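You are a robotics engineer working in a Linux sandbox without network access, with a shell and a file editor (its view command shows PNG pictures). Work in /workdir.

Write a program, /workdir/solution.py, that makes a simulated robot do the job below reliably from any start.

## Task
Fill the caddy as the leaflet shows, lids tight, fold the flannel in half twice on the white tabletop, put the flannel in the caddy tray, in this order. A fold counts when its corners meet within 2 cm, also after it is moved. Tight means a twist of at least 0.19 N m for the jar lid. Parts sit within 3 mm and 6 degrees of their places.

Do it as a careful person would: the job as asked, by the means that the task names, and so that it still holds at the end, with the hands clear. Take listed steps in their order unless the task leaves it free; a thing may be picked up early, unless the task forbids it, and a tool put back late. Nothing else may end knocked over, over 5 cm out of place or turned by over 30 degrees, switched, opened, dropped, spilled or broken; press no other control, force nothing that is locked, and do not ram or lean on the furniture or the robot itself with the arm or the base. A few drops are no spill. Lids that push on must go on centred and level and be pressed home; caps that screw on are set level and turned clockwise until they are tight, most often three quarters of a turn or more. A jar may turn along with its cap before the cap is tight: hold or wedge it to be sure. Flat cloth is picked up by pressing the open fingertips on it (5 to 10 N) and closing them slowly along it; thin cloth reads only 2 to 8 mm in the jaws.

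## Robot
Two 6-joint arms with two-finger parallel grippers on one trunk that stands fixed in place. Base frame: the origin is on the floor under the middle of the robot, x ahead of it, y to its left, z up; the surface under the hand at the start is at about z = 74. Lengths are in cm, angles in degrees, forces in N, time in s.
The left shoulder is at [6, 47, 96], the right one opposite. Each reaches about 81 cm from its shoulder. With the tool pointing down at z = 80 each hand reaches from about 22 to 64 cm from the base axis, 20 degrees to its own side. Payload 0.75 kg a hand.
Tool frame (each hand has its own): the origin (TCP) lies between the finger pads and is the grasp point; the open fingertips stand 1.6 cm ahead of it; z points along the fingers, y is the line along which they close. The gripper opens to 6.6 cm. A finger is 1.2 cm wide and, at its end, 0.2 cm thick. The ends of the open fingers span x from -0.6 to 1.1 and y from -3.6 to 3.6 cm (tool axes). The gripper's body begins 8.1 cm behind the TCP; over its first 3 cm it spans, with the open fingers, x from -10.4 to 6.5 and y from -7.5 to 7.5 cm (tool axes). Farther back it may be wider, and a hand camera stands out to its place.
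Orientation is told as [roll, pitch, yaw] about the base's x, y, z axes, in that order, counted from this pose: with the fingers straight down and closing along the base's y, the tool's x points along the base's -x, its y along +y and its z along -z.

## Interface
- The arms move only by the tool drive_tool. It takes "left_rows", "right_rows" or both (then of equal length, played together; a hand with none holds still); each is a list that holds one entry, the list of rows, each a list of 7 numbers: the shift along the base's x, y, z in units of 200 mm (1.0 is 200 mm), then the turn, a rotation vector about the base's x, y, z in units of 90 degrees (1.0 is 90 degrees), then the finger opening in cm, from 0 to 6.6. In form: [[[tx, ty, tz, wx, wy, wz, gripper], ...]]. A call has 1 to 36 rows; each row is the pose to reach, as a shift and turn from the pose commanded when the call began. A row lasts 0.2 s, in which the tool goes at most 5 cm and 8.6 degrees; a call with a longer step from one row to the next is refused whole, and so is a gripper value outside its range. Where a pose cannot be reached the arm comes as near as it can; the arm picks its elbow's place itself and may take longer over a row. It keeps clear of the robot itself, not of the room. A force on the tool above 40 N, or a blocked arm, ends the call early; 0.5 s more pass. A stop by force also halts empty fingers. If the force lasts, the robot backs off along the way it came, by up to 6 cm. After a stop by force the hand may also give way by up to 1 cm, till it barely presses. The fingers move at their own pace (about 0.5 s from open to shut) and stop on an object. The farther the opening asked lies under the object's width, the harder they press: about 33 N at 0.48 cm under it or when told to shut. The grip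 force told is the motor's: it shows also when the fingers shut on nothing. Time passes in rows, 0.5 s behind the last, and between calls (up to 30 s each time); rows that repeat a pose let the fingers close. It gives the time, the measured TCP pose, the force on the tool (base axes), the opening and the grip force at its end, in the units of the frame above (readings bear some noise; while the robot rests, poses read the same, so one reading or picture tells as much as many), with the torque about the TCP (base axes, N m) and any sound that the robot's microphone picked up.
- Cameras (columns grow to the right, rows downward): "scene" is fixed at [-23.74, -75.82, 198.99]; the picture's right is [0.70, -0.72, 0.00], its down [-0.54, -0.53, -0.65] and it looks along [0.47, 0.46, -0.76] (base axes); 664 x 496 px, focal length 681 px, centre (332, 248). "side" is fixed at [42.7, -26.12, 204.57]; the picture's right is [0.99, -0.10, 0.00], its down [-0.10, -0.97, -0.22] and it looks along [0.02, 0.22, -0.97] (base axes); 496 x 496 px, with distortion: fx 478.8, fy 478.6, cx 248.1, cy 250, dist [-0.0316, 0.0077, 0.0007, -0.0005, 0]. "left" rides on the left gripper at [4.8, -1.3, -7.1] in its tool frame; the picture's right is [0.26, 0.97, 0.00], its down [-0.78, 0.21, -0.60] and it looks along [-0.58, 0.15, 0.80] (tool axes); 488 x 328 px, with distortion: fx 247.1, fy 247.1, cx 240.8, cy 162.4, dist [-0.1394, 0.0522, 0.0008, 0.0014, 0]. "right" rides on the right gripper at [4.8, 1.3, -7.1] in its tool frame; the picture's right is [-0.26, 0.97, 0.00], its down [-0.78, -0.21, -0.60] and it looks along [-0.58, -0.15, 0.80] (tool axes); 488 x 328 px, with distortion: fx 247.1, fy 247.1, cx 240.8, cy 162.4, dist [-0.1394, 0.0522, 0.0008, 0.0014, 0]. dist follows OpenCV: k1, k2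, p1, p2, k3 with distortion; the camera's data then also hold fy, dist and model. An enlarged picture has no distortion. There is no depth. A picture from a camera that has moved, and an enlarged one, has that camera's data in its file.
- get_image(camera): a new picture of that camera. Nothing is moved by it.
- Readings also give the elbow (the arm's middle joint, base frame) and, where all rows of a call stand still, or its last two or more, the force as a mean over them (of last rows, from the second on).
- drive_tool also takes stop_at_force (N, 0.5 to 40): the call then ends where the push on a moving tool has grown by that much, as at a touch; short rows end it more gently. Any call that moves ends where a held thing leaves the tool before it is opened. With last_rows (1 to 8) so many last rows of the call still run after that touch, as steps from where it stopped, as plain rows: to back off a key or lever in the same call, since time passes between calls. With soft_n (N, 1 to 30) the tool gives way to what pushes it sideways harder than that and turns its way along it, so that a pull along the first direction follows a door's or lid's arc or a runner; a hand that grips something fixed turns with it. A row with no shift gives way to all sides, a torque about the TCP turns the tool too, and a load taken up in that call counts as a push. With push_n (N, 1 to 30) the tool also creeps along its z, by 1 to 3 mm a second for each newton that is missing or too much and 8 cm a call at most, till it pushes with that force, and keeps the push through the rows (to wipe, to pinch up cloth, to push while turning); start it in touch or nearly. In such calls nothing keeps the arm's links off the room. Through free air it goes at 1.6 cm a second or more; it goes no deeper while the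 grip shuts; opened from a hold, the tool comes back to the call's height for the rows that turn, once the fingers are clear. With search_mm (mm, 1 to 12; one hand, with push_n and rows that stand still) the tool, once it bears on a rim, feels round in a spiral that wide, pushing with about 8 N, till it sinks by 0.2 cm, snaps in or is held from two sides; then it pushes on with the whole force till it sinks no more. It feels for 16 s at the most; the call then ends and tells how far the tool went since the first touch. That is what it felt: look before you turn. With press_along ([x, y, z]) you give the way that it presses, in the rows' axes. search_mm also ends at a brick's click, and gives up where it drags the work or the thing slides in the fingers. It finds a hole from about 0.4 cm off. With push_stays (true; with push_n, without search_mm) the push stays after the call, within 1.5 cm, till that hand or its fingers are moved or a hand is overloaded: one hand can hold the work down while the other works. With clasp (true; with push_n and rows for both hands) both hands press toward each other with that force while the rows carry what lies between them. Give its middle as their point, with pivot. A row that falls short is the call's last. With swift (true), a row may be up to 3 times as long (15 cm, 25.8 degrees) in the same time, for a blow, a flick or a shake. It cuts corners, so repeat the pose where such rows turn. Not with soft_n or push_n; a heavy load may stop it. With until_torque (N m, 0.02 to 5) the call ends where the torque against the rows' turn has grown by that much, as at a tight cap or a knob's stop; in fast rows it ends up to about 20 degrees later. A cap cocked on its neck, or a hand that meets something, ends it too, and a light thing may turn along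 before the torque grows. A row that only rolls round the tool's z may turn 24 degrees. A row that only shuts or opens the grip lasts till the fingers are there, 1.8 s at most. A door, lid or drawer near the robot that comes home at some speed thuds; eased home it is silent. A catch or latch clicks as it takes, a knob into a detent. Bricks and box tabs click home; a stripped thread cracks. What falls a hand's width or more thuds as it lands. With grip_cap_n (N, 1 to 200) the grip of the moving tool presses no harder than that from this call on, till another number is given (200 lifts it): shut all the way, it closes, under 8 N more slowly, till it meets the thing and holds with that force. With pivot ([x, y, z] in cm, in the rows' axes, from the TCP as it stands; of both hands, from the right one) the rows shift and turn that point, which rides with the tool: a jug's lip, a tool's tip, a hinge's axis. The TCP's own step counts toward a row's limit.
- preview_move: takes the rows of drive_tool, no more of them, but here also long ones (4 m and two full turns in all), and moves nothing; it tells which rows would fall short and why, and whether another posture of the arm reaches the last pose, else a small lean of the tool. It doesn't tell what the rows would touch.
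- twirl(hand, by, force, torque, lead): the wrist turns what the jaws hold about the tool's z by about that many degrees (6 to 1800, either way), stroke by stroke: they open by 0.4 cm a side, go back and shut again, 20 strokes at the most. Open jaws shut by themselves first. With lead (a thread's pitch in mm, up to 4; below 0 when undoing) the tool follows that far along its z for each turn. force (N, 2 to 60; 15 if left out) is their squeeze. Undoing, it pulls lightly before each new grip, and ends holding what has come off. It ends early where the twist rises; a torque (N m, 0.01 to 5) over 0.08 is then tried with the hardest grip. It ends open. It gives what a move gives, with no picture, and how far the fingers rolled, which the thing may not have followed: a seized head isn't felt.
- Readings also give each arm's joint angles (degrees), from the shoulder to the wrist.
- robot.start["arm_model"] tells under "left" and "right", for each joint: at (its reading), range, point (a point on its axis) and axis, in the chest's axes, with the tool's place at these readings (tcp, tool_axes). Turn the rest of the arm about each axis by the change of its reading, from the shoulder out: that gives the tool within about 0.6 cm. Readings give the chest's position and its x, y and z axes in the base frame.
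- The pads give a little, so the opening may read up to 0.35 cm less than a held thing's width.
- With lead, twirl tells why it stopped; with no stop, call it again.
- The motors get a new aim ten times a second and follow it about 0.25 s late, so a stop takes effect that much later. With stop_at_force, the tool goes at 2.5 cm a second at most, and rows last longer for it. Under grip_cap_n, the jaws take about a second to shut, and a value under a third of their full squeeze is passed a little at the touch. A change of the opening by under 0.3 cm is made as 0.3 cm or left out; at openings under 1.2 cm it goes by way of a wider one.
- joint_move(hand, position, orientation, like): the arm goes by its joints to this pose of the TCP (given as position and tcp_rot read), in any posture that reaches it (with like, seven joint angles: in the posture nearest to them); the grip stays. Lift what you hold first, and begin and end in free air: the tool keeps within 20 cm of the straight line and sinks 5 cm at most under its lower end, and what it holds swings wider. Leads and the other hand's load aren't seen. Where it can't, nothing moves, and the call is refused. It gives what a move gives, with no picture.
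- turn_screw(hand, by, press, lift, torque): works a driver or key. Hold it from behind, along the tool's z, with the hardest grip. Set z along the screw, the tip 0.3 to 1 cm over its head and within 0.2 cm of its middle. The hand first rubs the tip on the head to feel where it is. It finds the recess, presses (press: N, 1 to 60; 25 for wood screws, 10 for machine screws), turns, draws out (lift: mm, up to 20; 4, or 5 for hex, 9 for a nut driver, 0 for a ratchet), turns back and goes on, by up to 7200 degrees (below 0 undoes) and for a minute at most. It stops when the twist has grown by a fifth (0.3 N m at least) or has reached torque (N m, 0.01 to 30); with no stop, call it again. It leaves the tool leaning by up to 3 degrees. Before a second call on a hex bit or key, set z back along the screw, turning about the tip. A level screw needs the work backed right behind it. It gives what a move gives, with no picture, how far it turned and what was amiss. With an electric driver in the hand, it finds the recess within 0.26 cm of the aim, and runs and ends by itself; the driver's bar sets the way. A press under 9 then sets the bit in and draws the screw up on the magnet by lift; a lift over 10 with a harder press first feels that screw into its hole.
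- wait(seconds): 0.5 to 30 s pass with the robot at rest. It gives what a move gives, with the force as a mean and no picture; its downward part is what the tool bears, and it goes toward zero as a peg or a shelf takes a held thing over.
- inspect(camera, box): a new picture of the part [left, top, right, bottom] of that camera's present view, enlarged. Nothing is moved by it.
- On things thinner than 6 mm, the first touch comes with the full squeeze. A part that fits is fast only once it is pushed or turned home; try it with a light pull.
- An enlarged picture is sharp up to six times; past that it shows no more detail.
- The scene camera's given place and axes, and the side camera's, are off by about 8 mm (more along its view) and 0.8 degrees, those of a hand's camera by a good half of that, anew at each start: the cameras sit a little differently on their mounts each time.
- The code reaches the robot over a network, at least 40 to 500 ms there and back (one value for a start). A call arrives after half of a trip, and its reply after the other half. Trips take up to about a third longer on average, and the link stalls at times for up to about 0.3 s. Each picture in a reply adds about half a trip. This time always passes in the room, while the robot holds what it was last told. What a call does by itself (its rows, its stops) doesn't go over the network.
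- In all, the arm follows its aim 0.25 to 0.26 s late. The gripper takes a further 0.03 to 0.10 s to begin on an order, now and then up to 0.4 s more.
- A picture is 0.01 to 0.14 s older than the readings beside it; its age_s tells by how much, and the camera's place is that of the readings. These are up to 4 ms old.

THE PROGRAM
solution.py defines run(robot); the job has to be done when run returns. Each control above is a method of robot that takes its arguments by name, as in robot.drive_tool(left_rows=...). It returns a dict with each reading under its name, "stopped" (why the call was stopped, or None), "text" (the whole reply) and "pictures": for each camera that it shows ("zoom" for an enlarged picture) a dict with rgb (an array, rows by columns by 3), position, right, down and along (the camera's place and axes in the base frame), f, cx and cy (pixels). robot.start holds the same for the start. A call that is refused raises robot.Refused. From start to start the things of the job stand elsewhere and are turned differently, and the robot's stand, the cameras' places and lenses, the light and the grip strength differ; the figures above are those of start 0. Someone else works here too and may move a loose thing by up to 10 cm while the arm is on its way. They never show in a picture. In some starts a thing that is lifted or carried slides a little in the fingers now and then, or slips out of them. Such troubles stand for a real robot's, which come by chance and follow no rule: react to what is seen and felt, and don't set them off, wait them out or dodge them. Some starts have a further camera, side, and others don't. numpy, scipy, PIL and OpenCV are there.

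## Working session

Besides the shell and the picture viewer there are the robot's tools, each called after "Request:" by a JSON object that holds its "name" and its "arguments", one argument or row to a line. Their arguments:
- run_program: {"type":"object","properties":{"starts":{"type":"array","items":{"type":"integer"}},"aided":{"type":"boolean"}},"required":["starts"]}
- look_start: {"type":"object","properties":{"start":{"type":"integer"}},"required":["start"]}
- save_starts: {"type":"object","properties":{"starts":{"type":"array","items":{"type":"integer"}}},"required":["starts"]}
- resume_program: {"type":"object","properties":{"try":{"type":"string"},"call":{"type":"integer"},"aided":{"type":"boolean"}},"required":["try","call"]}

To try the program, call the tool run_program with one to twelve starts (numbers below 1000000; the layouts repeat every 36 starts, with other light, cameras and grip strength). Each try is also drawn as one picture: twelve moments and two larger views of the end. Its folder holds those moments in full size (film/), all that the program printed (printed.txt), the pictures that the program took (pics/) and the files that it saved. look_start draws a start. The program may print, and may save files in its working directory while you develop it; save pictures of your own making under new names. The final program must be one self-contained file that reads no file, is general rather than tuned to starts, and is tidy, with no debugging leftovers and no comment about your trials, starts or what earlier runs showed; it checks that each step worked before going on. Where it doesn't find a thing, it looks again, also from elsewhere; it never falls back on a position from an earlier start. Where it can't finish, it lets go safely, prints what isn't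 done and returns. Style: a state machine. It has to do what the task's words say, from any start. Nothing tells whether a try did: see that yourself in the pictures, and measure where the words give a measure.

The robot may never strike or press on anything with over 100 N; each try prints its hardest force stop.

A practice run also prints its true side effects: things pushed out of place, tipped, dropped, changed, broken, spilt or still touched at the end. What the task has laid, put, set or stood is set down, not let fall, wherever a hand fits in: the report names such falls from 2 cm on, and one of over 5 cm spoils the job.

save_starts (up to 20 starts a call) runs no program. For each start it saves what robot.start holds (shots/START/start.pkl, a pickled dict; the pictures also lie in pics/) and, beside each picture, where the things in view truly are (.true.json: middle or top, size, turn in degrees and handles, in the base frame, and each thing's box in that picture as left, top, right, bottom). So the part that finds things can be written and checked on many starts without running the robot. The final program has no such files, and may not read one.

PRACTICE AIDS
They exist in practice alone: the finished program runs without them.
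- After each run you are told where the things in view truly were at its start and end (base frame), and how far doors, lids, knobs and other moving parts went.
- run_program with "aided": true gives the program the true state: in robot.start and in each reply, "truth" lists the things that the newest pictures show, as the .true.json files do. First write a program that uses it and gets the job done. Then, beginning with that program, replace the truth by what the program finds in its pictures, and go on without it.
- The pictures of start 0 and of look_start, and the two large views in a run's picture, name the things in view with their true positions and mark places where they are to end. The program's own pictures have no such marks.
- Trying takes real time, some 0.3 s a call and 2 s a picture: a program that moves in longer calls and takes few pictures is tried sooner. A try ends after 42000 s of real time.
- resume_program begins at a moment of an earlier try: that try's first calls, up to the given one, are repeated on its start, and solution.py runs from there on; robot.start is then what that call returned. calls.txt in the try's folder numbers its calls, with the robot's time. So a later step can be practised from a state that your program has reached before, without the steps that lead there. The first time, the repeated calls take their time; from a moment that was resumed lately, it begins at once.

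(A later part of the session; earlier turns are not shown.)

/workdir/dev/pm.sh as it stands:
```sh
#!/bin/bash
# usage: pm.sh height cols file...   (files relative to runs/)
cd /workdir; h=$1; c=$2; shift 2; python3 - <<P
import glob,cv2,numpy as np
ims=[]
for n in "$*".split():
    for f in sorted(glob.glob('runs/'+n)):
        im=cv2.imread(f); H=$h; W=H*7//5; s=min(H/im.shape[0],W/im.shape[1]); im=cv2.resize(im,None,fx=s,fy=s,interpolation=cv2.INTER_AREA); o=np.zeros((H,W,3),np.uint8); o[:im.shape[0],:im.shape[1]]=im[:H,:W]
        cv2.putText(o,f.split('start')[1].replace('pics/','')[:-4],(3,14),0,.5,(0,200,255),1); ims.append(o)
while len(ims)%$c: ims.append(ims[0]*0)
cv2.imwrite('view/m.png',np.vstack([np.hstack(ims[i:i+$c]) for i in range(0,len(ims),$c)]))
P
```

```bash
cd /workdir && cat src/70_outline.py src/72_touch.py src/75_folding.py
```

```text
# ---------------------------------------------------------------- the flannel's outline

SHEET = 29.7
NEAR, RIGHT, FAR, LEFT = range(4)


class Outline:
    """The flannel seen from above: its near left, near right, far right and far left corner.

    Once it is folded, the side that counts as near is the one with the last fold.
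    """

    def __init__(self, corners):
        self.corners = corners
        self.middle = at_height(corners.mean(0), TABLE_Z)
        self.forward = unit(corners[2] + corners[3] - corners[0] - corners[1])
        self.pose = frame(rot_z(heading(self.forward)), self.middle)
        self.sides = length(corners - np.roll(corners, -1, axis=0))
        self.depth, self.width = self.sides[[RIGHT, LEFT]].mean(), self.sides[[NEAR, FAR]].mean()

    @staticmethod
    def placed(x, y, yaw, depth, width):
        corners = [(a * depth / 2, b * width / 2, 0.2) for a, b in ((-1, 1), (-1, -1), (1, -1), (1, 1))]
        return Outline(carry(table_pose(x, y, yaw), corners))

    @property
    def folds(self):
        return int(self.depth < 0.72 * SHEET) + int(self.width < 0.72 * SHEET)

    @property
    def border(self):
        return np.linspace(self.corners, np.roll(self.corners, -1, axis=0), 12).reshape(-1, 3)

    def inward(self, side):
        return np.cross(UP, unit(self.corners[(side + 1) % 4] - self.corners[side]))

    def spot(self, side, inset):
        """The point that far inward of a side's middle."""
        middle = (self.corners[side] + self.corners[(side + 1) % 4]) / 2
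        return at_height(middle, TABLE_Z) + inset * self.inward(side)

    def lies_as(self, other, shift=1.5, turning=4.0):
        return length(self.middle - other.middle) < shift and angle_between(self.forward, other.forward) < turning


def cloth_border(view, z):
    """Points on the flannel's border, as far as the picture shows it, taken to lie at height z."""
    mask = ((view.material("purple") > 0.5) & (view.clear > 0)).astype(np.uint8)
    mask = cv2.morphologyEx(mask, cv2.MORPH_OPEN, np.ones((3, 3), np.uint8))
    contours = cv2.findContours(mask, cv2.RETR_EXTERNAL, cv2.CHAIN_APPROX_NONE)[0]
    contours = [c[:, 0].astype(float) for c in contours if cv2.contourArea(c) > 0.002 * mask.size]
    if not contours:
        return np.zeros((0, 3))
    uv = np.vstack(contours)
    normals = np.vstack([unit(np.roll(c, -4, axis=0) - np.roll(c, 4, axis=0))[:, ::-1] * [-1, 1] for c in contours])
    offsets = np.arange(-5.0, 5.1, 0.5)
    line = uv[:, None] + offsets[:, None] * normals[:, None]
    tint = sample(view.image[..., 2] - view.image[..., 1], line)
    inside, outside = tint[:, :3].mean(1), tint[:, -3:].mean(1)
    share = np.clip((tint - outside[:, None]) / np.maximum(inside - outside, 1e-3)[:, None], 0, 1)
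    uv = uv + (0.5 * share.sum(1) - 5.25)[:, None] * normals
    good = (sample(view.clear, line).min(1) > 0.99) & (inside - outside > 0.05)
    points = view.on_level(uv[good], z)
    return points[(length(points - view.eye) < 2.6 * (view.eye[2] - z)) & (points[:, 0] < 74.0)]


def box_around(points, forward):
    """The smallest rectangle around the points: near left, near right, far right and far left corner."""
    box = cv2.boxPoints(cv2.minAreaRect(points[:, :2].astype(np.float32))).astype(float)
    box = np.column_stack([box, np.full(4, points[0, 2])])
    turns = [wrap(heading(corner - box.mean(0)) - heading(forward)) for corner in box]
    box = box[np.argsort(turns)]
    return min((np.roll(box, k, axis=0) for k in range(4)), key=lambda c: -unit(c[2] + c[3] - c[0] - c[1]) @ forward)


def fit_sides(corners, points, reaches=(2.0, 0.8, 0.4)):
    """Move each side of a quadrilateral onto the points near it.

    Returns the new corners and, for each side, the share of its length that is seen in place.
    """
    for reach in reaches:
        lines, seen = [], []
        for a, b in zip(corners, np.roll(corners, -1, axis=0)):
            out = np.cross(unit(b - a), UP)
            part, off = (points - a) @ (b - a) / length(b - a) ** 2, (points - a) @ out
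            near = (np.abs(part - 0.5) < 0.47) & (np.abs(off) < reach)
            terms, ends = np.column_stack([1 - part, part])[near], np.zeros(2)
            for _ in range(4):
                weighted = terms.T / (1 + ((off[near] - terms @ ends) / (reach / 3)) ** 2)
                ends = np.linalg.solve(weighted @ terms + [[0.21, -0.2], [-0.2, 0.21]], weighted @ off[near])
            lines.append(np.cross([*(a + ends[0] * out)[:2], 1.0], [*(b + ends[1] * out)[:2], 1.0]))
            seen.append(len(set((part[near] * 16).astype(int))) / 16)
        meets = np.cross(np.roll(lines, 1, axis=0), lines)
        corners = np.column_stack([meets[:, :2] / meets[:, 2:], corners[:, 2]])
    return corners, np.array(seen)
# ---------------------------------------------------------------- fingertips on cloth

def fingertips_at(rotation, point):
    return frame(rotation, point - rotation @ TIP)


def resting_at(rotation, point):
    """The hand's pose with the lower edge of its fingertips on the point's level."""
    return fingertips_at(rotation, point + 0.6 * abs(rotation[2, 0]) * UP)


def spatula_at(way, point, width, lean):
    """The hand lies low, pointing along a way, with its lower fingertip at the point."""
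    rotation = hand_rotation(heading(way) + math.pi / 2, math.radians(lean), heading(way))
    return fingertips_at(rotation, point + (width / 2 + 0.15) * rotation[:, 1] * np.sign(rotation[2, 1]))


def between(knots, counts):
    """Even steps from each knot to the next, so many each time; the last knot is the last step."""
    return np.vstack([np.linspace(a, b, count, endpoint=False) for a, b, count in zip(knots, knots[1:], counts)]
                     + [knots[-1]])


def lay_track(rotation, end, way, knots, counts):
    """Poses that lay hanging cloth along a way, so many from each knot (distance before the end, height, lean) on."""
    return [fingertips_at(turn(np.cross(-way, UP) * math.radians(lean)) @ rotation, end - before * way + height * UP)
            for before, height, lean in between(knots, counts)]


class Toucher:
    """Finds the flannel, and lands on it, drags, pinches and lays it."""

    MARGINS = ((36, 1.5), (30, 0.8), (20, 0.3))

    def __init__(self, rig, eyes, bench, scout):
        self.rig, self.eyes, self.bench, self.scout = rig, eyes, bench, scout

    def border_from_above(self, places, level):
        points = [np.zeros((0, 3))]
        for x, y in places:
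            arms = self.rig.arms if y > -6 else self.rig.arms[::-1]
            view = self.scout.overlook(arms[0], x, y, 30.0) or self.scout.overlook(arms[1], x, y, 30.0)
            if view:
                points.append(cloth_border(view, level))
        return np.vstack(points)

    def find(self, expected, level=TABLE_Z + 0.2):
        """The flannel's outline; it is looked for where it is expected, then all over the table."""
        guess, seen = expected, 0.0
        for attempt in range(4):
            (x, y), reach = guess.middle[:2], np.ptp(guess.corners[:, 0]) / 2
            places = [(x - 1, y)] if reach < 10 and not attempt else [(x - 0.7 * reach, y), (x + 0.55 * reach, y)]
            points = self.border_from_above(places, level)
            if len(points) < 60 or attempt == 2:
                points = self.border_from_above([(30, 12), (43, 12), (55, 12), (40, 38), (42, -22)], level)
            if len(points) >= 60:
                corners, seen = fit_sides(box_around(points, expected.forward), points)
                guess = Outline(corners)
                spy_outline(self, guess, seen, points)  #dbg
                if seen.min() > 0.3 and seen.mean() > 0.68 and guess.sides.min() > 0.4 * SHEET:
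                    return guess
        raise Trouble("the flannel's outline is not in sight")

    def look_down(self, arm, outline, sides, depth=SHEET):
        """The outline, corrected by what the hand's camera shows of these sides, within that depth of the first."""
        points = cloth_border(self.eyes.look(arm.side), outline.corners[0, 2])
        points = points[(points - outline.spot(sides[0], 0.0)) @ outline.inward(sides[0]) < depth]
        corners, seen = fit_sides(outline.corners, points, (3.5, 2.0, 0.8, 0.4))
        dbg('DOWN', arm.side, seen, length(corners - outline.corners))  #dbg
        if seen[list(sides)].min() < 0.06:
            raise Trouble("the flannel is not where it was")
        return Outline(corners)

    def fits(self, poses, cloth, elbow, gap):
        """Whether the hands reach their poses ({arm: poses}), and they and the cloth's points keep clear of things."""
        obstacles, to_caddy = self.bench.obstacles(), inverse(self.eyes.caddy)
        return (all((np.abs(carry(to_caddy, point)[:2]) - CADDY_HALF).max() > gap / 2 for point in cloth)
                and all(arm.reaches(pose, elbow, 125.0) for arm in poses for pose in poses[arm])
                and all(hand_gap(carry(inverse(pose), obstacles), 6.0) > gap
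                        and self.bench.room_gap(pose) > -4 * (pose[0, 3] > 45) for arm in poses for pose in poses[arm]))

    def first_fit(self, options, demands, purpose, margins=MARGINS):
        """The first option with room for the hands and the cloth; demands(option) gives their poses and points."""
        for elbow, gap in margins:
            for option in options:
                if self.fits(*demands(option), elbow, gap):
                    return option
        raise Trouble(f"there is no room to {purpose}")

    def come_over(self, goals, grip=None):
        """Bring the hands to poses above the flannel, passing over the caddy's things."""
        rig = self.rig
        if len(goals) == 1:
            self.scout.park(rig.other(*goals))
        low = {arm: shifted(arm.pose, (Scout.TRAVEL_Z - arm.place[2]) * UP) for arm in goals
               if arm.place[2] < Scout.TRAVEL_Z - 1}
        if low:
            rig.move_all(low)
        rig.move_all({arm: shifted(pose, max(Scout.TRAVEL_Z - pose[2, 3], 0) * UP) for arm, pose in goals.items()},
                     4.0, grip)

    def land(self, places, width, force, pulls=None):
        """Set the open fingertips down at their places ({arm: (rotation, point)}) and bear on them.

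        Returns the commands that keep up the force, and the points touched.
        """
        rig = self.rig
        poses = {arm: resting_at(*place) for arm, place in places.items()}
        rig.move_all({arm: shifted(pose, 2.5 * UP) for arm, pose in poses.items()}, grip=width)
        rig.move_all({arm: shifted(pose, 0.9 * UP) for arm, pose in poses.items()}, 1.0)
        for height in (0.8, 0.7, 0.6):
            if max(length((arm.place - pose[:3, 3])[:2]) for arm, pose in poses.items()) > 0.07:
                rig.follow({arm: arm.line(shifted(pose, height * UP), 1.0, least=3) for arm, pose in poses.items()})
        paths = {arm: arm.line(pose, 0.3, least=3) for arm, pose in poses.items()}
        down = {arm: arm.commands(path) for arm, path in paths.items()}
        self.play({arm: rows + [arm.pressing(rows[-1], f) for f in (2, 4, 5)] for arm, rows in down.items()})
        touched, commands = {}, {}
        for arm, (rotation, point) in places.items():
            point = at_height(point, arm.lowest)
            touched[arm] = point + (pulls[arm] if pulls else 0)
            here, there = (arm.joints_for(resting_at(rotation, p)) for p in (point, touched[arm]))
            middle, half = arm.slack(here)
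            base = here + middle + half * np.sign(paths[arm][-1] - paths[arm][0])
            commands[arm] = [arm.pressing(base + (there - here) * part, f)
                             for part, f in ((0.5, 5), (1, 5), (1, (5 + force) / 2), (1, force))]
        self.play(commands)
        return {arm: rows[-1] for arm, rows in commands.items()}, touched

    def play(self, commands, grips=None):
        stop = self.rig.play(commands, grips)
        if stop:
            raise Trouble(stop)

    def shut(self, hold, rows=2):
        """Close the fingers slowly, each step taking that many rows, while the arms keep their commands."""
        for _ in range(4):
            widths = {arm: np.append(np.repeat(np.arange(min(arm.grip, arm.width + 0.1) - 0.33, 0.2, -0.33), rows),
                                     [0.0] * 3) for arm in hold}
            count = max(len(some) for some in widths.values())
            if not self.rig.play({arm: [hold[arm]] * count for arm in hold}, widths):
                return

    def rise(self, hold, height):
        """Ease the force off and lift the hands straight up."""
        paths = {arm: arm.commands(arm.line(shifted(arm.pose, (height + 0.1) * UP), max(0.4, height / 4), least=3))
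                 for arm in hold}
        self.play({arm: list(np.linspace(hold[arm], path[0], 4)[1:-1]) + path for arm, path in paths.items()})

    def slip_under(self, arm, way, points, width, lean, force=0.0):
        """Slide the lower fingertip along the table through the points, and close on the cloth that lies on it."""
        rig = self.rig

        def pose(point, z, opening=width, leaning=lean):
            return spatula_at(way, at_height(point, z), opening, leaning)

        rig.move(arm, pose(points[0], TABLE_Z + 8, leaning=lean - 6), pose(points[0], TABLE_Z + 1.2), grip=width)
        rig.follow({arm: arm.line(pose(points[0], TABLE_Z + 0.6), 1.0, least=3)})
        rig.press(arm, pose(points[0], TABLE_Z - 0.15), 4.0, 0.3)
        level = arm.lowest
        steps = between(points, np.ceil(length(np.diff(points, axis=0)) / 0.42).astype(int))
        commands = arm.commands([arm.joints_for(pose(step, level)) for step in steps])
        commands = [arm.pressing(command, force) for command in commands[:-2]] + commands[-2:] + commands[-1:]
        stop = rig.play({arm: commands}, stop_at_force=30)
        dbg('SLID', arm.side, arm.force, pose(points[-1], level)[:3, 3] - arm.place)  #dbg
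        if stop or length(pose(points[-1], level)[:3, 3] - arm.place) > 1.5:
            raise Trouble("the fingertip does not slide on the table")
        parts = np.linspace(1, 0, 9)[1:]
        commands = arm.commands([arm.joints_for(pose(points[-1], level + 0.45 - 0.3 * part, part * width,
                                                     49 + (lean - 49) * part)) for part in parts])
        if rig.play({arm: commands + commands[-1:] * 2}, {arm: parts * width}):
            self.shut({arm: commands[-1]})
        dbg('SCOOP', arm.side, level - TABLE_Z, arm.width)  #dbg

    def drag(self, outline, goal, hands, width, stretch=0.0):
        """Slide the flannel to a goal; hands: {arm: (x, y, yaw, lean)} in the flannel's own axes."""
        begin, end = table_values(outline.pose), table_values(goal.pose)
        end[2] = begin[2] + math.degrees(wrap(math.radians(end[2] - begin[2])))

        def track(arm, option, count, level=outline.corners[0, 2]):
            (x, y, yaw, lean), (twist, more, share) = hands[arm], option
            rotation = hand_rotation(math.radians(yaw + twist), math.radians(lean + more))
            return [table_pose(*(begin + (end - begin) * part))
                    @ resting_at(rotation, np.array([x, share * y + np.sign(y) * stretch * part, level - TABLE_Z]))
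                    for part in np.linspace(0, 1, count)]

        def effort(option):
            return abs(option[0]) / 30 + option[1] / 10 + 6 * (1 - option[2])

        options = list(itertools.product((0, -25, 25, -50, 50, -90, 90), (0, 10, 20, 30), (1.0, 0.65)))
        tracks = [{option: track(arm, option, 5) for option in options} for arm in hands]
        usable = [[option for option in options if self.fits({arm: some[option]}, [], *self.MARGINS[-1])]
                  for arm, some in zip(hands, tracks)]
        choices = ([some[option] for some, option in zip(tracks, choice)] + [choice] for choice in
                   sorted(itertools.product(*usable), key=lambda choice: sum(map(effort, choice))))
        choices = [choice for choice in itertools.islice(choices, 400) if len(hands) == 1 or all(
            hand_gap(carry(inverse(one) @ other, HAND_SKIN), width) > 1.0 for one, other in zip(*choice[:2]))]
        chosen = dict(zip(hands, self.first_fit(choices, lambda choice: (dict(zip(hands, choice)), []),
                                                "drag the flannel")[-1]))
        dbg('DRAG', begin, end, list(chosen.values()))  #dbg
        first = {arm: track(arm, option, 1)[0] for arm, option in chosen.items()}
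        self.come_over(first, width)
        _, touched = self.land({arm: (pose[:3, :3], at_height(carry(pose, TIP), outline.corners[0, 2]))
                                for arm, pose in first.items()}, width, 5.0)
        count = 8 + int(length(end[:2] - begin[:2]) / 1.5 + abs(end[2] - begin[2]) / 7)
        commands = {arm: [arm.pressing(command, 4.5) for command in
                          arm.commands([arm.joints_for(pose) for pose in track(arm, option, count, touched[arm][2])])]
                    for arm, option in chosen.items()}
        self.play(commands)
        self.rise({arm: rows[-1] for arm, rows in commands.items()}, 4.0)

    def lay(self, tracks, way):
        """Lay what hangs from the hands along their tracks, open the fingers and lift them off."""
        rig = self.rig
        rig.move_all({arm: shifted(track[0], 3 * UP) for arm, track in tracks.items()}, 1.5)
        rig.follow({arm: arm.line(track[0], 1.5) + [arm.joints_for(pose) for pose in track]
                    for arm, track in tracks.items()})
        widths = [1, 2, 3, 4, 5, 6, 6]
        rig.play({arm: arm.commands([arm.joints_for(shifted(track[-1], width * (0.1 * UP + 0.35 * way)))
                                     for width in widths]) for arm, track in tracks.items()},
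                 dict.fromkeys(tracks, widths))
        rig.move_all({arm: shifted(arm.pose, 7 * UP + 1.5 * way) for arm in tracks}, 1.5)

    def put_down(self):
        """Lower cloth that is still in the fingers onto what lies below, and let go."""
        holding = [arm for arm in self.rig.arms if arm.grip < 0.5]
        if holding:
            over_caddy = min((np.abs(carry(inverse(self.eyes.caddy), arm.tip)[:2]) - CADDY_HALF).max()
                             for arm in holding) < 8
            drop = max(min(arm.tip[2] for arm in holding) - TABLE_Z - (4.0 if over_caddy else 1.0), 0)
            self.rig.play({arm: arm.commands(arm.line(shifted(arm.pose, -drop * UP), 1.2)) for arm in holding},
                          stop_at_force=15)
            self.rig.play({arm: [arm.q + arm.lag] * 5 for arm in holding}, dict.fromkeys(holding, [1, 2, 3, 4, 5]))
# ---------------------------------------------------------------- folding the flannel

AHEAD = np.array([1.0, 0.0, 0.0])
ASIDE = np.array([0.0, 1.0, 0.0])
HALF_SHEET = SHEET / 2


def edge_rotation(inward, lean, camera_inside):
    """The fingers close along an edge of the flannel and lean toward its inside."""
    return hand_rotation(heading(-inward if camera_inside else inward), math.radians(lean), heading(inward))


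class Folder(Toucher):
    """Makes the first fold by pinching up the middle line, and the second by turning one end over like a page."""

    LINES = np.arange(1.0, 24.0, 1.0)
    # The way of the strip's end while it is turned over. For the left hand, then for the right one: how far the
    # fingertips are from the far end, their height, the hand's lean to its own side, and how far it trails.
    LIFTED = (28.7, 6.5, 60, 50, 28.4, 5.6, 8, 38)
    DRAWN = (21.0, 10.8, 60, 35, 22.0, 10.0, 8, 15)
    RISING = (DRAWN, (17.0, 10.8, 60, 0, 17.0, 10.0, 18, 0), (12.5, 8.9, 59, -25, 12.2, 7.9, 23, 0))
    SINKING = (RISING[-1], (9.0, 7.3, 58, -42, 8.7, 6.3, 26, 0), (3.2, 2.6, 54, -80, 4.2, 2.2, 30, 0),
               (2.2, 0.8, 50, -90, 3.2, 0.8, 30, 0))

    def sheet_place(self):
        """Where the open flannel is to lie for the first fold."""
        def demands(sheet):
            pinches = {arm: resting_at(edge_rotation(sheet.inward(side), 14, False), sheet.spot(side, 2.5))
                       for arm, side in zip(self.rig.arms, (LEFT, RIGHT))}
            tracks = self.sheet_tracks(sheet, {arm: carry(pose, TIP) for arm, pose in pinches.items()})
            sweep = sheet.middle - 5 * AHEAD + 16.7 * with_height(circle(24), 0.0)
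            return ({arm: [pinches[arm], *tracks[arm][::-4], tracks[arm][0]] for arm in tracks},
                    np.vstack([sheet.border, sweep]))

        options = [Outline.placed(x, y, 0, SHEET, SHEET) for y in self.LINES for x in (42.0, 39.5)]
        return self.first_fit(options, demands, "fold the flannel")

    def spread(self, sheet, goal):
        """Draw the open flannel to its place by the near corners, stretching it flat."""
        x, y = 3.0 - sheet.depth / 2, sheet.sides[NEAR] / 2 - 2.5
        self.drag(sheet, goal, {self.rig.left: (x, y, -90, 10), self.rig.right: (x, -y, 90, 10)}, 2.0,
                  float(np.clip((SHEET - sheet.sides[NEAR]) / 2 + 0.3, 0.3, 1.3)))

    def sheet_tracks(self, sheet, held):
        hang, apart = HALF_SHEET - 1.7, length(held[self.rig.left] - held[self.rig.right])
        knots = [(hang + 7, hang + 0.5, 10), (hang + 5.5, hang - 1.5, 8), (hang - 1, hang - 3, 3), (6, 5.5, 0),
                 (1.5, 0.3, 0), (0, 0.3, 0)]
        end = sheet.middle - 12 * AHEAD
        return {arm: lay_track(edge_rotation(-sign * ASIDE, 14, False),
                               at_height(end + sign * apart / 2 * ASIDE, held[arm][2] + 0.35), -AHEAD, knots,
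                               (2, 6, 7, 7, 1))
                for arm, sign in zip(self.rig.arms, (1, -1))}

    def fold_sheet(self, sheet):
        """The first fold: each hand pinches up one end of the middle line. Returns where the strip should lie."""
        left, right = self.rig.arms
        sides = {left: LEFT, right: RIGHT}
        self.come_over({arm: resting_at(edge_rotation(sheet.inward(side), 14, False), sheet.spot(side, 2.5) + 13 * UP)
                        for arm, side in sides.items()}, 4.0)
        spots = {arm: self.look_down(arm, sheet, (side, NEAR, FAR)).spot(side, 2.5) for arm, side in sides.items()}
        outward = {arm: unit(spots[arm] - spots[self.rig.other(arm)]) for arm in spots}
        rotations = {arm: edge_rotation(-outward[arm], 14, False) for arm in spots}
        hold, held = self.land({arm: (rotations[arm], spots[arm] + 0.1 * UP) for arm in spots}, 4.0, 7.0,
                               {arm: 0.3 * outward[arm] for arm in spots})
        self.shut(hold)
        dbg('PINCH1', left.width, right.width)  #dbg
        self.check_layers(2, left, right)
        self.rig.move_all({arm: resting_at(rotations[arm], held[arm] + (HALF_SHEET + 1.8) * UP) for arm in held}, 1.5)
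        self.check_layers(2, left, right)
        self.lay(self.sheet_tracks(sheet, held), -AHEAD)
        return Outline.placed(sheet.middle[0] - 6.3, sheet.middle[1], 0, HALF_SHEET, SHEET)

    @staticmethod
    def check_layers(layers, *arms):
        if not all(0.08 + 0.045 * layers < arm.width < 0.05 * layers + 0.28 for arm in arms):
            raise Trouble("the fingers do not hold the flannel as meant")

    @staticmethod
    def entry(strip):
        """The right hand's heading, and its fingertip's way in under the raised end and along to the open corners."""
        corner, along, across = strip.corners[1], strip.inward(RIGHT), strip.inward(NEAR)
        return unit(along - 0.1 * across), np.array([corner + a * along + c * across
                                                      for a, c in ((-1, 7.2), (2, 6.8), (3, 8), (3, 11.7))])

    def page_poses(self, strip, knot):
        """Both hands with the strip's near end in their fingers, at a knot of its way to the far end."""
        left, right = self.rig.arms
        corner, back = at_height(strip.corners[3], TABLE_Z), strip.inward(LEFT)
        across = np.cross(UP, back)
        return {left: fingertips_at(edge_rotation(across, knot[2], True) @ rot_z(math.radians(knot[3])),
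                                    corner + knot[0] * back + knot[1] * UP - 12.7 * across),
                right: fingertips_at(turn(across * math.radians(knot[7])) @ edge_rotation(-across, knot[6], False),
                                     corner + knot[4] * back + knot[5] * UP - 2.1 * across)}

    def page_demands(self, strip):
        turning = [self.page_poses(strip, knot) for knot in (*self.RISING, *self.SINKING)]
        turning.append({arm: shifted(pose, 4 * AHEAD + 1.5 * ASIDE) for arm, pose in turning[-1].items()})
        return {arm: [both[arm] for both in turning] for arm in self.rig.arms}

    def drawn_back(self, strip):
        """The places to which the strip may be drawn back, so that both hands reach its far end."""
        return [Outline(strip.corners + (strip.spot(LEFT, 0.0)[0] - x) * strip.inward(LEFT)) for x in (51, 49.5, 48, 46.5)]

    def strip_place(self):
        """Where the strip is to lie, lengthwise and with its fold on the left, for the second fold."""
        def demands(strip):
            way, points = self.entry(strip)
            poses = self.page_demands(self.drawn_back(strip)[-1])
            poses[self.rig.right] += [spatula_at(way, point, Arm.OPEN, 54) for point in points[::3]]
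            return poses, strip.border

        options = [Outline.placed(48.8, y, -90, HALF_SHEET, SHEET) for y in self.LINES - 1]
        return self.first_fit(options, demands, "fold the flannel again")

    def turn_strip(self, strip, goal):
        self.drag(strip, goal, {self.rig.left: (0, 8, 0, 28), self.rig.right: (0, -11, 90, 18)}, 1.5, 0.35)

    def take_end(self, strip):
        """Take both layers of the strip's near end by their faces; returns the strip as last seen.

        The left hand gets under the first fold and raises it, so that the right one can get under the open corners.
        Its fingertip slides partly toward the robot, for straight ahead it would dig into the table.
        """
        rig, (left, right) = self.rig, self.rig.arms
        along, across = strip.inward(RIGHT), strip.inward(NEAR)
        self.come_over({left: spatula_at(across, strip.corners[1] + 4 * along + 14 * UP, 5.0, 24),
                        right: spatula_at(along, strip.corners[2] + 4 * across + 14 * UP, 5.0, 24)}, 5.0)
        strip = self.look_down(left, strip, (RIGHT, NEAR, FAR))
        spy_fold(self, 'begin')  #dbg
        along, across = strip.inward(RIGHT), strip.inward(NEAR)
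        points = strip.corners[1] + np.array([[5.1, -1.5], [2.2, 2.6], [3.2, 3.5]]) @ [along, across]
        self.slip_under(left, across, points[:2], 5.0, 58, 1.5)
        spy_fold(self, 'grip', left)  #dbg
        self.check_layers(2, left)
        rig.move(left, spatula_at(across, at_height(points[2], TABLE_Z + 5.5), 0.0, 52), pace=1.0)
        spy_fold(self, 'ramp', left)  #dbg
        self.slip_under(right, *self.entry(strip), Arm.OPEN, 54)
        spy_fold(self, 'clamp', right)  #dbg
        self.check_layers(2, left, right)
        return strip

    def turn_page(self, strip, knots, counts):
        left, right = self.rig.arms
        poses = [self.page_poses(strip, knot) for knot in between(knots, counts)[1:]]
        self.rig.follow({arm: [arm.joints_for(both[arm]) for both in poses] for arm in (left, right)})
        self.check_layers(2, left, right)

    def fold_strip(self, strip):
        """The second fold. Returns where the packet should lie."""
        rig, right = self.rig, self.rig.right
        strip = self.take_end(strip)
        rig.move_all(self.page_poses(strip, self.LIFTED), 1.0)
        strip = self.first_fit(self.drawn_back(strip), lambda option: (self.page_demands(option), []),
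                               "turn the flannel's end over", ((42, -1.0), (30, -1.0), (12, -3.0)))
        rig.move_all(self.page_poses(strip, self.DRAWN), 1.0)
        spy_fold(self, 'back')  #dbg
        self.turn_page(strip, self.RISING, (6, 5))
        strip = self.look_down(right, strip, (LEFT, FAR), 9.0)
        spy_fold(self, 'seen', strip)  #dbg
        rig.move_all(self.page_poses(strip, self.SINKING[0]), 0.8)
        self.turn_page(strip, self.SINKING, (4, 8, 4))
        spy_fold(self, 'laid')  #dbg
        self.let_page_go(-strip.inward(LEFT))
        spy_fold(self, 'end')  #dbg
        return Outline.placed(*strip.spot(LEFT, HALF_SHEET / 2)[:2], math.degrees(heading(-strip.inward(LEFT))),
                              HALF_SHEET, HALF_SHEET)

    def let_page_go(self, along):
        """The left hand draws its finger out sideways; then the right one opens and tips its corners over."""
        rig, (left, right) = self.rig, self.rig.arms
        aside, begin = np.cross(UP, along), left.pose
        upper, widths = begin[:3, 1] * np.sign(begin[2, 1]), [1.0, 1.5] + [2.0] * 7
        rig.play({left: left.commands([left.joints_for(shifted(begin, width / 2 * upper + 0.7 * max(k - 2, 0) * aside))
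                                       for k, width in enumerate(widths)])}, {left: widths})
        begin, widths = right.pose, [1, 2, 3, 4, 5, 6, 6, 6, 6]
        rig.play({right: right.commands([right.joints_for(shifted(begin, 0.1 * k * UP + 0.5 * (k + 1) * along))
                                         for k in range(9)])}, {right: widths})
        rig.move_all({arm: shifted(arm.pose, 7 * UP + sign * 2 * aside - along)
                      for arm, sign in ((left, 1), (right, -1))}, 1.5)
```

```bash
cd /workdir && cat src/90_job.py dev/show.py dev/exp36.py dev/l.sh
```

```text
# ---------------------------------------------------------------- the job

class Job:
    """The state machine: each state does one step, checks it and returns the next state."""

    TRIES = 4

    def __init__(self, robot):
        self.robot = robot
        self.rig = Rig(robot)
        self.eyes = Eyes(self.rig)
        self.bench = Bench(self.eyes)
        self.scout = Scout(self.rig, self.eyes, self.bench)
        self.fitter = Fitter(self.rig, self.eyes, self.bench, self.scout)
        self.folder = Stower(self.rig, self.eyes, self.bench, self.scout)
        self.flannel = Outline.placed(47.0, 7.0, 0.0, SHEET, SHEET)
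        self.folds = 0
        self.drags = 0
        self.calibrated = False
        self.to_do = list(PARTS)
        self.troubles = 0

    def run(self):
        state = self.choose
        while state:
            try:
                state = state()
            except (Trouble, self.robot.Refused) as trouble:
                print(f"{state.__name__}: {trouble}")
                report_trouble(self, state, trouble)  #dbg
                self.troubles += 1
                state = self.recover if self.troubles < self.TRIES else self.give_up

    def choose(self):
        if not self.calibrated:
            return self.calibrate
        if not self.to_do:
            return self.view_flannel
        part = self.to_do[0]
        if part in self.bench.seated:
            return self.secure
        if part not in self.bench.loose:
            return self.survey
        in_reach = self.fitter.plan(self.rig.right, part, self.bench.loose[part]).score > 0.7
        return self.seat if in_reach else self.hand_over

    def calibrate(self):
        self.scout.calibrate()
        self.calibrated, self.troubles = True, 0
        return self.choose

    def survey(self):
        self.scout.survey([part for part in self.to_do if part not in self.bench.loose])
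        return self.choose

    def hand_over(self):
        """The left hand stands the next part where the right one can take it."""
        arm, part = self.rig.left, self.to_do[0]
        self.scout.locate(arm, part)
        spot, plan = self.fitter.staging(part)
        self.fitter.pick(arm, part, plan)
        self.fitter.set_down(arm, part, spot, plan)
        return self.seat

    def seat(self):
        arm, part = self.rig.right, self.to_do[0]
        self.scout.locate(arm, part)
        plan = self.fitter.plan(arm, part, self.bench.loose[part])
        if plan.score < -0.3:
            raise Trouble(f"the right hand cannot take the {part.name} to its seat")
        self.fitter.pick(arm, part, plan)
        self.fitter.insert(arm, part, plan)
        return self.secure

    def secure(self):
        """Tighten the part if it is a lid or cap, and see that it sits right."""
        part = self.to_do[0]
        if part is LID:
            self.fitter.tighten_lid()
        elif part is CAP:
            self.fitter.press_cap()
        else:
            self.scout.travel(self.rig.right, shifted(self.fitter.on_top, 2.5 * UP), self.fitter.on_top[2, 3] + 2.0)
        if not self.fitter.is_seated(part):
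            raise Trouble(f"the {part.name} does not sit right")
        tell(self.robot, self.eyes, NAME[part])  #dbg
        self.to_do.pop(0)
        self.troubles = 0
        return self.choose

    def view_flannel(self):
        """See how the flannel lies; that tells what is to be done with it next."""
        expected = self.flannel
        level = TABLE_Z + 0.1 + 0.15 * expected.folds + CADDY_FLOOR * self.in_tray(expected.middle)
        self.flannel = self.folder.find(expected, level)
        if self.flannel.folds < expected.folds:
            raise Trouble("the flannel does not lie as it was laid")
        if self.flannel.folds > self.folds:
            self.troubles = self.drags = 0
        self.folds = self.flannel.folds
        if self.folds == 2 and self.in_tray(self.flannel.middle):
            return self.finish if self.in_tray(self.flannel.corners) else self.tuck_in
        return (self.fold_once, self.fold_twice, self.stow)[self.folds]

    def in_tray(self, points):
        return bool(np.abs(carry(inverse(self.eyes.caddy), points)[..., :2] - TRAY_MIDDLE).max() < TRAY_HALF + 0.3)

    def in_place(self, goal, drag):
        """Whether the flannel lies at the goal; if not, it is dragged there and has to be viewed again."""
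        if goal is self.flannel or self.drags and self.flannel.lies_as(goal, 1.5 * self.drags, 4.0 * self.drags):
            return True
        if self.drags == self.TRIES:
            raise Trouble("the flannel does not follow the fingers")
        self.drags += 1
        drag(self.flannel, goal)
        self.flannel = goal
        return False

    def fold_once(self):
        if self.in_place(self.folder.sheet_place(), self.folder.spread):
            self.flannel = self.folder.fold_sheet(self.flannel)
        return self.view_flannel

    def fold_twice(self):
        if self.in_place(self.folder.strip_place(), self.folder.turn_strip):
            self.flannel = self.folder.fold_strip(self.flannel)
        return self.view_flannel

    def stow(self):
        if self.in_place(self.folder.packet_place(self.flannel), self.folder.slide_packet):
            self.flannel = self.folder.stow(self.flannel)
        return self.view_flannel

    def tuck_in(self):
        self.drags += 1
        if self.drags > self.TRIES:
            raise Trouble("the flannel does not follow the fingers")
        self.flannel = self.folder.tuck_in(self.flannel)
        return self.view_flannel

    def recover(self):
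        """Empty the hands and lift them; what was being handled has to be looked for anew."""
        self.fitter.put_back() if self.to_do else self.folder.put_down()
        self.lift_hands()
        if self.to_do:
            self.bench.loose.pop(self.to_do[0], None)
        return self.choose

    def lift_hands(self):
        for arm in self.rig.arms:
            if arm.place[2] < Scout.TRAVEL_Z:
                self.rig.set_grip(arm, min(arm.width + 1.0, Arm.OPEN))
                self.rig.move(arm, shifted(arm.pose, (Scout.TRAVEL_Z - arm.place[2]) * UP), pace=1.5)

    def give_up(self):
        for step in (self.fitter.put_back, self.lift_hands):
            try:
                step()
            except (Trouble, self.robot.Refused) as trouble:
                print(f"while letting go: {trouble}")
        print("not done: " + ", ".join(part.name for part in self.to_do))

    def finish(self):
        self.lift_hands()
        print("done")


def run(robot):
    Job(robot).run()
_shown=[0]
def show(name,view,part,pose):
    im=(np.clip(view.image,0,1.1)**.8/1.08*255).astype(np.uint8)[:,:,::-1].copy()
    e=part.edges(view,pose) if part else caddy_edges(view,pose); uv=view.project(carry(pose,e.points)); c=sample(view.clear,uv)
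    for p,k in zip(uv,c):
        if k>.5: cv2.circle(im,tuple(int(round(x)) for x in p),1,(0,0,255) if part is not SIEVE else (0,255,0),-1)
    _shown[0]+=1; n='%03d_%s_%s'%(_shown[0],name,part.name if part else ''); cv2.imwrite(n+'.jpg',im)
    d=dict(vars(view)); d['maps']={}; d['image']=d['image'].astype(np.float16); d.pop('features'); d['clear']=d['clear'].astype(np.uint8); _pk.dump((d,pose),open(n+'.pk','wb'))
NAME={JAR:'soaking jar',SIEVE:'ring sieve',LID:'jar lid',BOTTLE:'silver wash bottle',CAP:'bottle cap',LOUPE:'eye loupe',BRUSH:'ring brush'}
def tell(robot,eyes,*names):
    T=robot.truth
    if 'caddy' not in T: return
    c=T['caddy']; M=inverse(table_pose(*c['centre'][:2],c['yaw']))
    for n in names:
        t=T.get(n)
        if t: dbg('TRUE',n,carry(M,t['centre']),t['centre'],t.get('tilt'),t.get('foot_top_z'))
def spin(robot):
    T=robot.truth
    return ((T['soaking jar']['yaw']-T['jar lid']['yaw'])%360,T['jar lid']['yaw']) if 'jar lid' in T and 'soaking jar' in T else ''
def report_trouble(job,state,trouble):
    dbg(''); dbg('TROUBLE',job.robot.n,state.__name__,trouble,[(a.place,a.width) for a in job.rig.arms])
    if job.eyes.caddy is not None:
        for c in ('left','right','scene'): show('trouble',job.eyes.look(c),None,job.eyes.caddy)
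    if job.to_do and job.to_do[0] in NAME: tell(job.robot,job.eyes,NAME[job.to_do[0]])
def jpg(name,view): cv2.imwrite(name+'.jpg',(np.clip(view.image,0,1.1)**.8/1.08*255).astype(np.uint8)[:,:,::-1])
def spy_outline(me,o,seen,points):
    robot=me.rig.robot; T=getattr(robot,'truth',{}).get('flannel'); s=''
    if T:
        C=np.array(T['own_corners']); D=length(C[:,None]-C); s='true '+('gaps %s'%np.sort(D[np.triu_indices(4,1)])[:2].round(1) if o.folds==1 else 'spread %.2f x %s y %s'%(D.max(),*((C-C.mean(0))@o.pose[:3,:2])[np.argsort(-C[:,2])].round(1).T) if o.folds==2 else '')
    dbg('SEEN',robot.n,o.folds,table_values(o.pose).round(1),o.sides.round(1),seen.round(1),s)
def zoom(me,name,cam='scene',at=None,r=14):
    robot=me.rig.robot
    if cam=='scene' and 'side' in robot.start['pictures']:
        p=robot.start['pictures']['side']; d=at-np.array(p['position']); z=d@p['along']; u,v,k=p['cx']+p['f']*(d@p['right'])/z,p['cy']+p['f']*(d@p['down'])/z,p['f']*r/z
        cv2.imwrite(name+'.jpg',robot.inspect(camera='side',box=[int(u-k*4/3),int(v-k),int(u+k*4/3),int(v+k)])['pictures']['zoom']['rgb'][:,:,::-1])
    else: jpg(name,me.eyes.look(cam,at,r) if cam=='scene' else me.eyes.look(cam))
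def spy_fold(me,label,what=None):
    robot=me.rig.robot; L,R=me.rig.arms
    if 'flannel' not in getattr(robot,'truth',{}): return
    if isinstance(what,Arm): zoom(me,label,what.side)
    elif label in('back','laid','end','hang','tray'): zoom(me,label,at=R.tip*[1,1,0]+[{'back':10}.get(label,-5),6*(label!='tray'),75],r=17)
    C=np.array(robot.truth['flannel']['own_corners']); f=lambda v:' '.join('%.1f'%x for x in v)
    if label=='begin':
        i=np.argsort(C[:,0]); me._o=[*sorted(i[:2],key=lambda k:-C[k,2]),*sorted(i[2:],key=lambda k:-C[k,2])]; me._T=C[me._o]; _dbg.write('\nF2'); return
    C=C[me._o]; Q,E=C[:2].mean(0),C[2:].mean(0)
    if label in('grip','ramp'): s='%.2f Q %s'%(L.width,f((Q-me._T[:2].mean(0))[:2]))
    elif label=='clamp': s='%.2f Q-tip %s d %s'%(R.width,f(Q-R.tip),f(C[0]-C[1]))
    elif label=='back': s='E %s'%f(E[:2])
    elif label=='seen': s='err %s yaw %.0f'%(f((what.corners[3]-E)[:2]),math.degrees(heading(-what.inward(LEFT)))); me._E=E
    elif label=='laid': s='Q-tip %s Emoved %s'%(f(Q-R.tip),f((E-me._E)[:2]))
    else: s='SPREAD %.2f Q-E %s Emoved %s'%(length(C[:,None]-C).max(),f(Q-E),f((E-me._E)[:2]))
    _dbg.write(' | %s %s'%(label,s)+'\n'*(label=='end')); _dbg.flush()
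def spy_stow(me,label,what):
    robot=me.rig.robot; R=me.rig.right
    if 'flannel' not in getattr(robot,'truth',{}): return
    zoom(me,label,'right') if label=='scoop' else zoom(me,label,at=R.tip*[1,1,0]+[0,0,78],r=18)
    C=np.array(robot.truth['flannel']['own_corners']); f=lambda v:' '.join('%.1f'%x for x in v)
    if label=='scoop': me._u=np.argsort(-C[:,2])
    C=C[me._u]
    if label=='scoop': s='%.2f pushed %s'%(R.width,f((C-what.spot(FAR,0))@what.inward(NEAR)))
    elif label=='hang': s='%.1f true %s'%(what,f(R.tip[2]-C[:,2]))
    else: c=robot.truth['caddy']; P=table_pose(*c['centre'][:2],c['yaw']); D=C-carry(P,[*TRAY_MIDDLE,0]); s='SPREAD %.2f along %s side %s z %.1f'%(length(C[:,None]-C).max(),f(-D@what),f(D@np.cross(UP,what)),C[:,2].max()-74)
    _dbg.write(' | %s %s'%(label,s)+'\n'*(label=='tray')); _dbg.flush()
def spy_slide(me,arm):
    robot=me.rig.robot
    if 'flannel' not in getattr(robot,'truth',{}) or me.rig.left.grip<1 or arm.side=='left': return
    C0=np.array(robot.truth['flannel']['own_corners']); zoom(me,'slid',arm.side); C=np.array(robot.truth['flannel']['own_corners'])
    _dbg.write(' | slid moved %s'%(C-C0)[np.argsort(-C[:,2]),:2].round(1).tolist())
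def main(robot):
    robot=Logged(robot); job=Job(robot); cached_calibration(robot,job.rig,job.eyes,job.scout); job.calibrated=True; job.run()
    job.scout.park(job.rig.right); job.eyes.look('scene'); tell(robot,job.eyes,*NAME.values())
#!/bin/bash
# last n runs' cloth logs
cd /workdir; for d in $(ls -d runs/[0-9]* | tail -${1:-1}); do echo "== ${d#runs/} $(tail -1 $d/printed.txt)"; sed -n '/^SEEN\|^FROM/,$p' $d/debug.txt | grep -vE '^(FROM|DOWN|caddy_view|TRUE|PINCH1|$)' | sed 's/SCOOP [a-z]* [-0-9.]* [-0-9.]*//g; s/DOWN.*//; s/  */ /g; s/\[ /[/g; s/\[(array.*//' | tr '\n' '~' | sed 's/~ |/ |/g; s/~~*/\n/g' | grep -vE "${X:-^NONE}" | cut -c1-${W:-330}; done
```

```bash
cd /workdir && ls -d runs/* | tail -3 && dev/l.sh 1
```

```text
runs/122_start8
runs/123_start8
runs/124_start10
== 124_start10 done
SEEN 5 1 [48.5 4.6 -87.5] [29.1 14.9 30.1 14.8] [0.9 1. 0.9 0.4] true gaps [0.4 0.5]
F2SLID left [6.2 -3.7 -6.5] [-0.11 0.15 -0.16]
 | grip 0.26 Q -0.1 0.4 | ramp 0.24 Q -0.2 1.2SLID right [3.2 12.6 -6.8] [0.16 -0.07 -0.01]
 | clamp 0.24 Q-tip -2.7 -2.7 2.2 d -0.1 -0.1 0.3 | back E 49.5 -1.5 | seen err 0.0 0.1 yaw 7 | laid Q-tip 0.0 -1.9 2.7 Emoved 1.0 1.1 | end SPREAD 1.45 Q-E -0.6 -1.0 0.3 Emoved 2.0 0.6
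SEEN 37 2 [43. 5.1 13.3] [15. 14.5 14.2 13.4] [1. 0.6 0.6 1. ] true spread 1.45 x [-0.3 -0.6 0.5 0.3] y [-0.2 -0.6 0.3 0.5]
SLID right [-8.6 -11.1 7.1] [0.9 -0.48 0.05]
 | scoop 0.50 pushed -0.3 -0.5 0.7 0.5AGAIN 0.38 | hang 9.9 true 8.4 9.3 10.7 10.8caddy_view 4.0 0.66 46 [0.01 0.25 -0.59 1.08 0.98 -3.93] [2. 0.82 1.36 3.4 3.76 1.83]
find_caddy 38.99 -30.17 0.15 [34.8 -29.4 -9.95]
TRAY [-1. 0.] (-1, 10, 0) | tray SPREAD 1.71 along 3.4 3.6 4.6 4.1 side 7.2 7.2 6.4 6.3 z 2.0
SEEN 68 2 [36.3 -24.3 -10.7] [14.5 13.1 15.6 13.2] [1. 1. 1. 0.9] true spread 1.71 x [-0.5 -0.3 0.7 0.1] y [-0.4 -0.4 0.3 0.4]
```

```bash
cd /workdir && dev/pm.sh 330 3 '124_start10/scoop.jpg' '124_start10/hang.jpg' '124_start10/tray.jpg' && ls runs/124_start10 runs/124_start10/film
```

```text
runs/124_start10:
back.jpg
calls.txt
clamp.jpg
debug.txt
end.jpg
film
film.png
grip.jpg
hang.jpg
laid.jpg
log.pkl
pics
printed.txt
ramp.jpg
scoop.jpg
solution.py
tray.jpg

runs/124_start10/film:
00_901s.png
01_901s.png
02_902s.png
03_902s.png
04_902s.png
05_951s.png
06_951s.png
07_1001s.png
08_1001s.png
09_1001s.png
10_1054s.png
11_1054s.png
```

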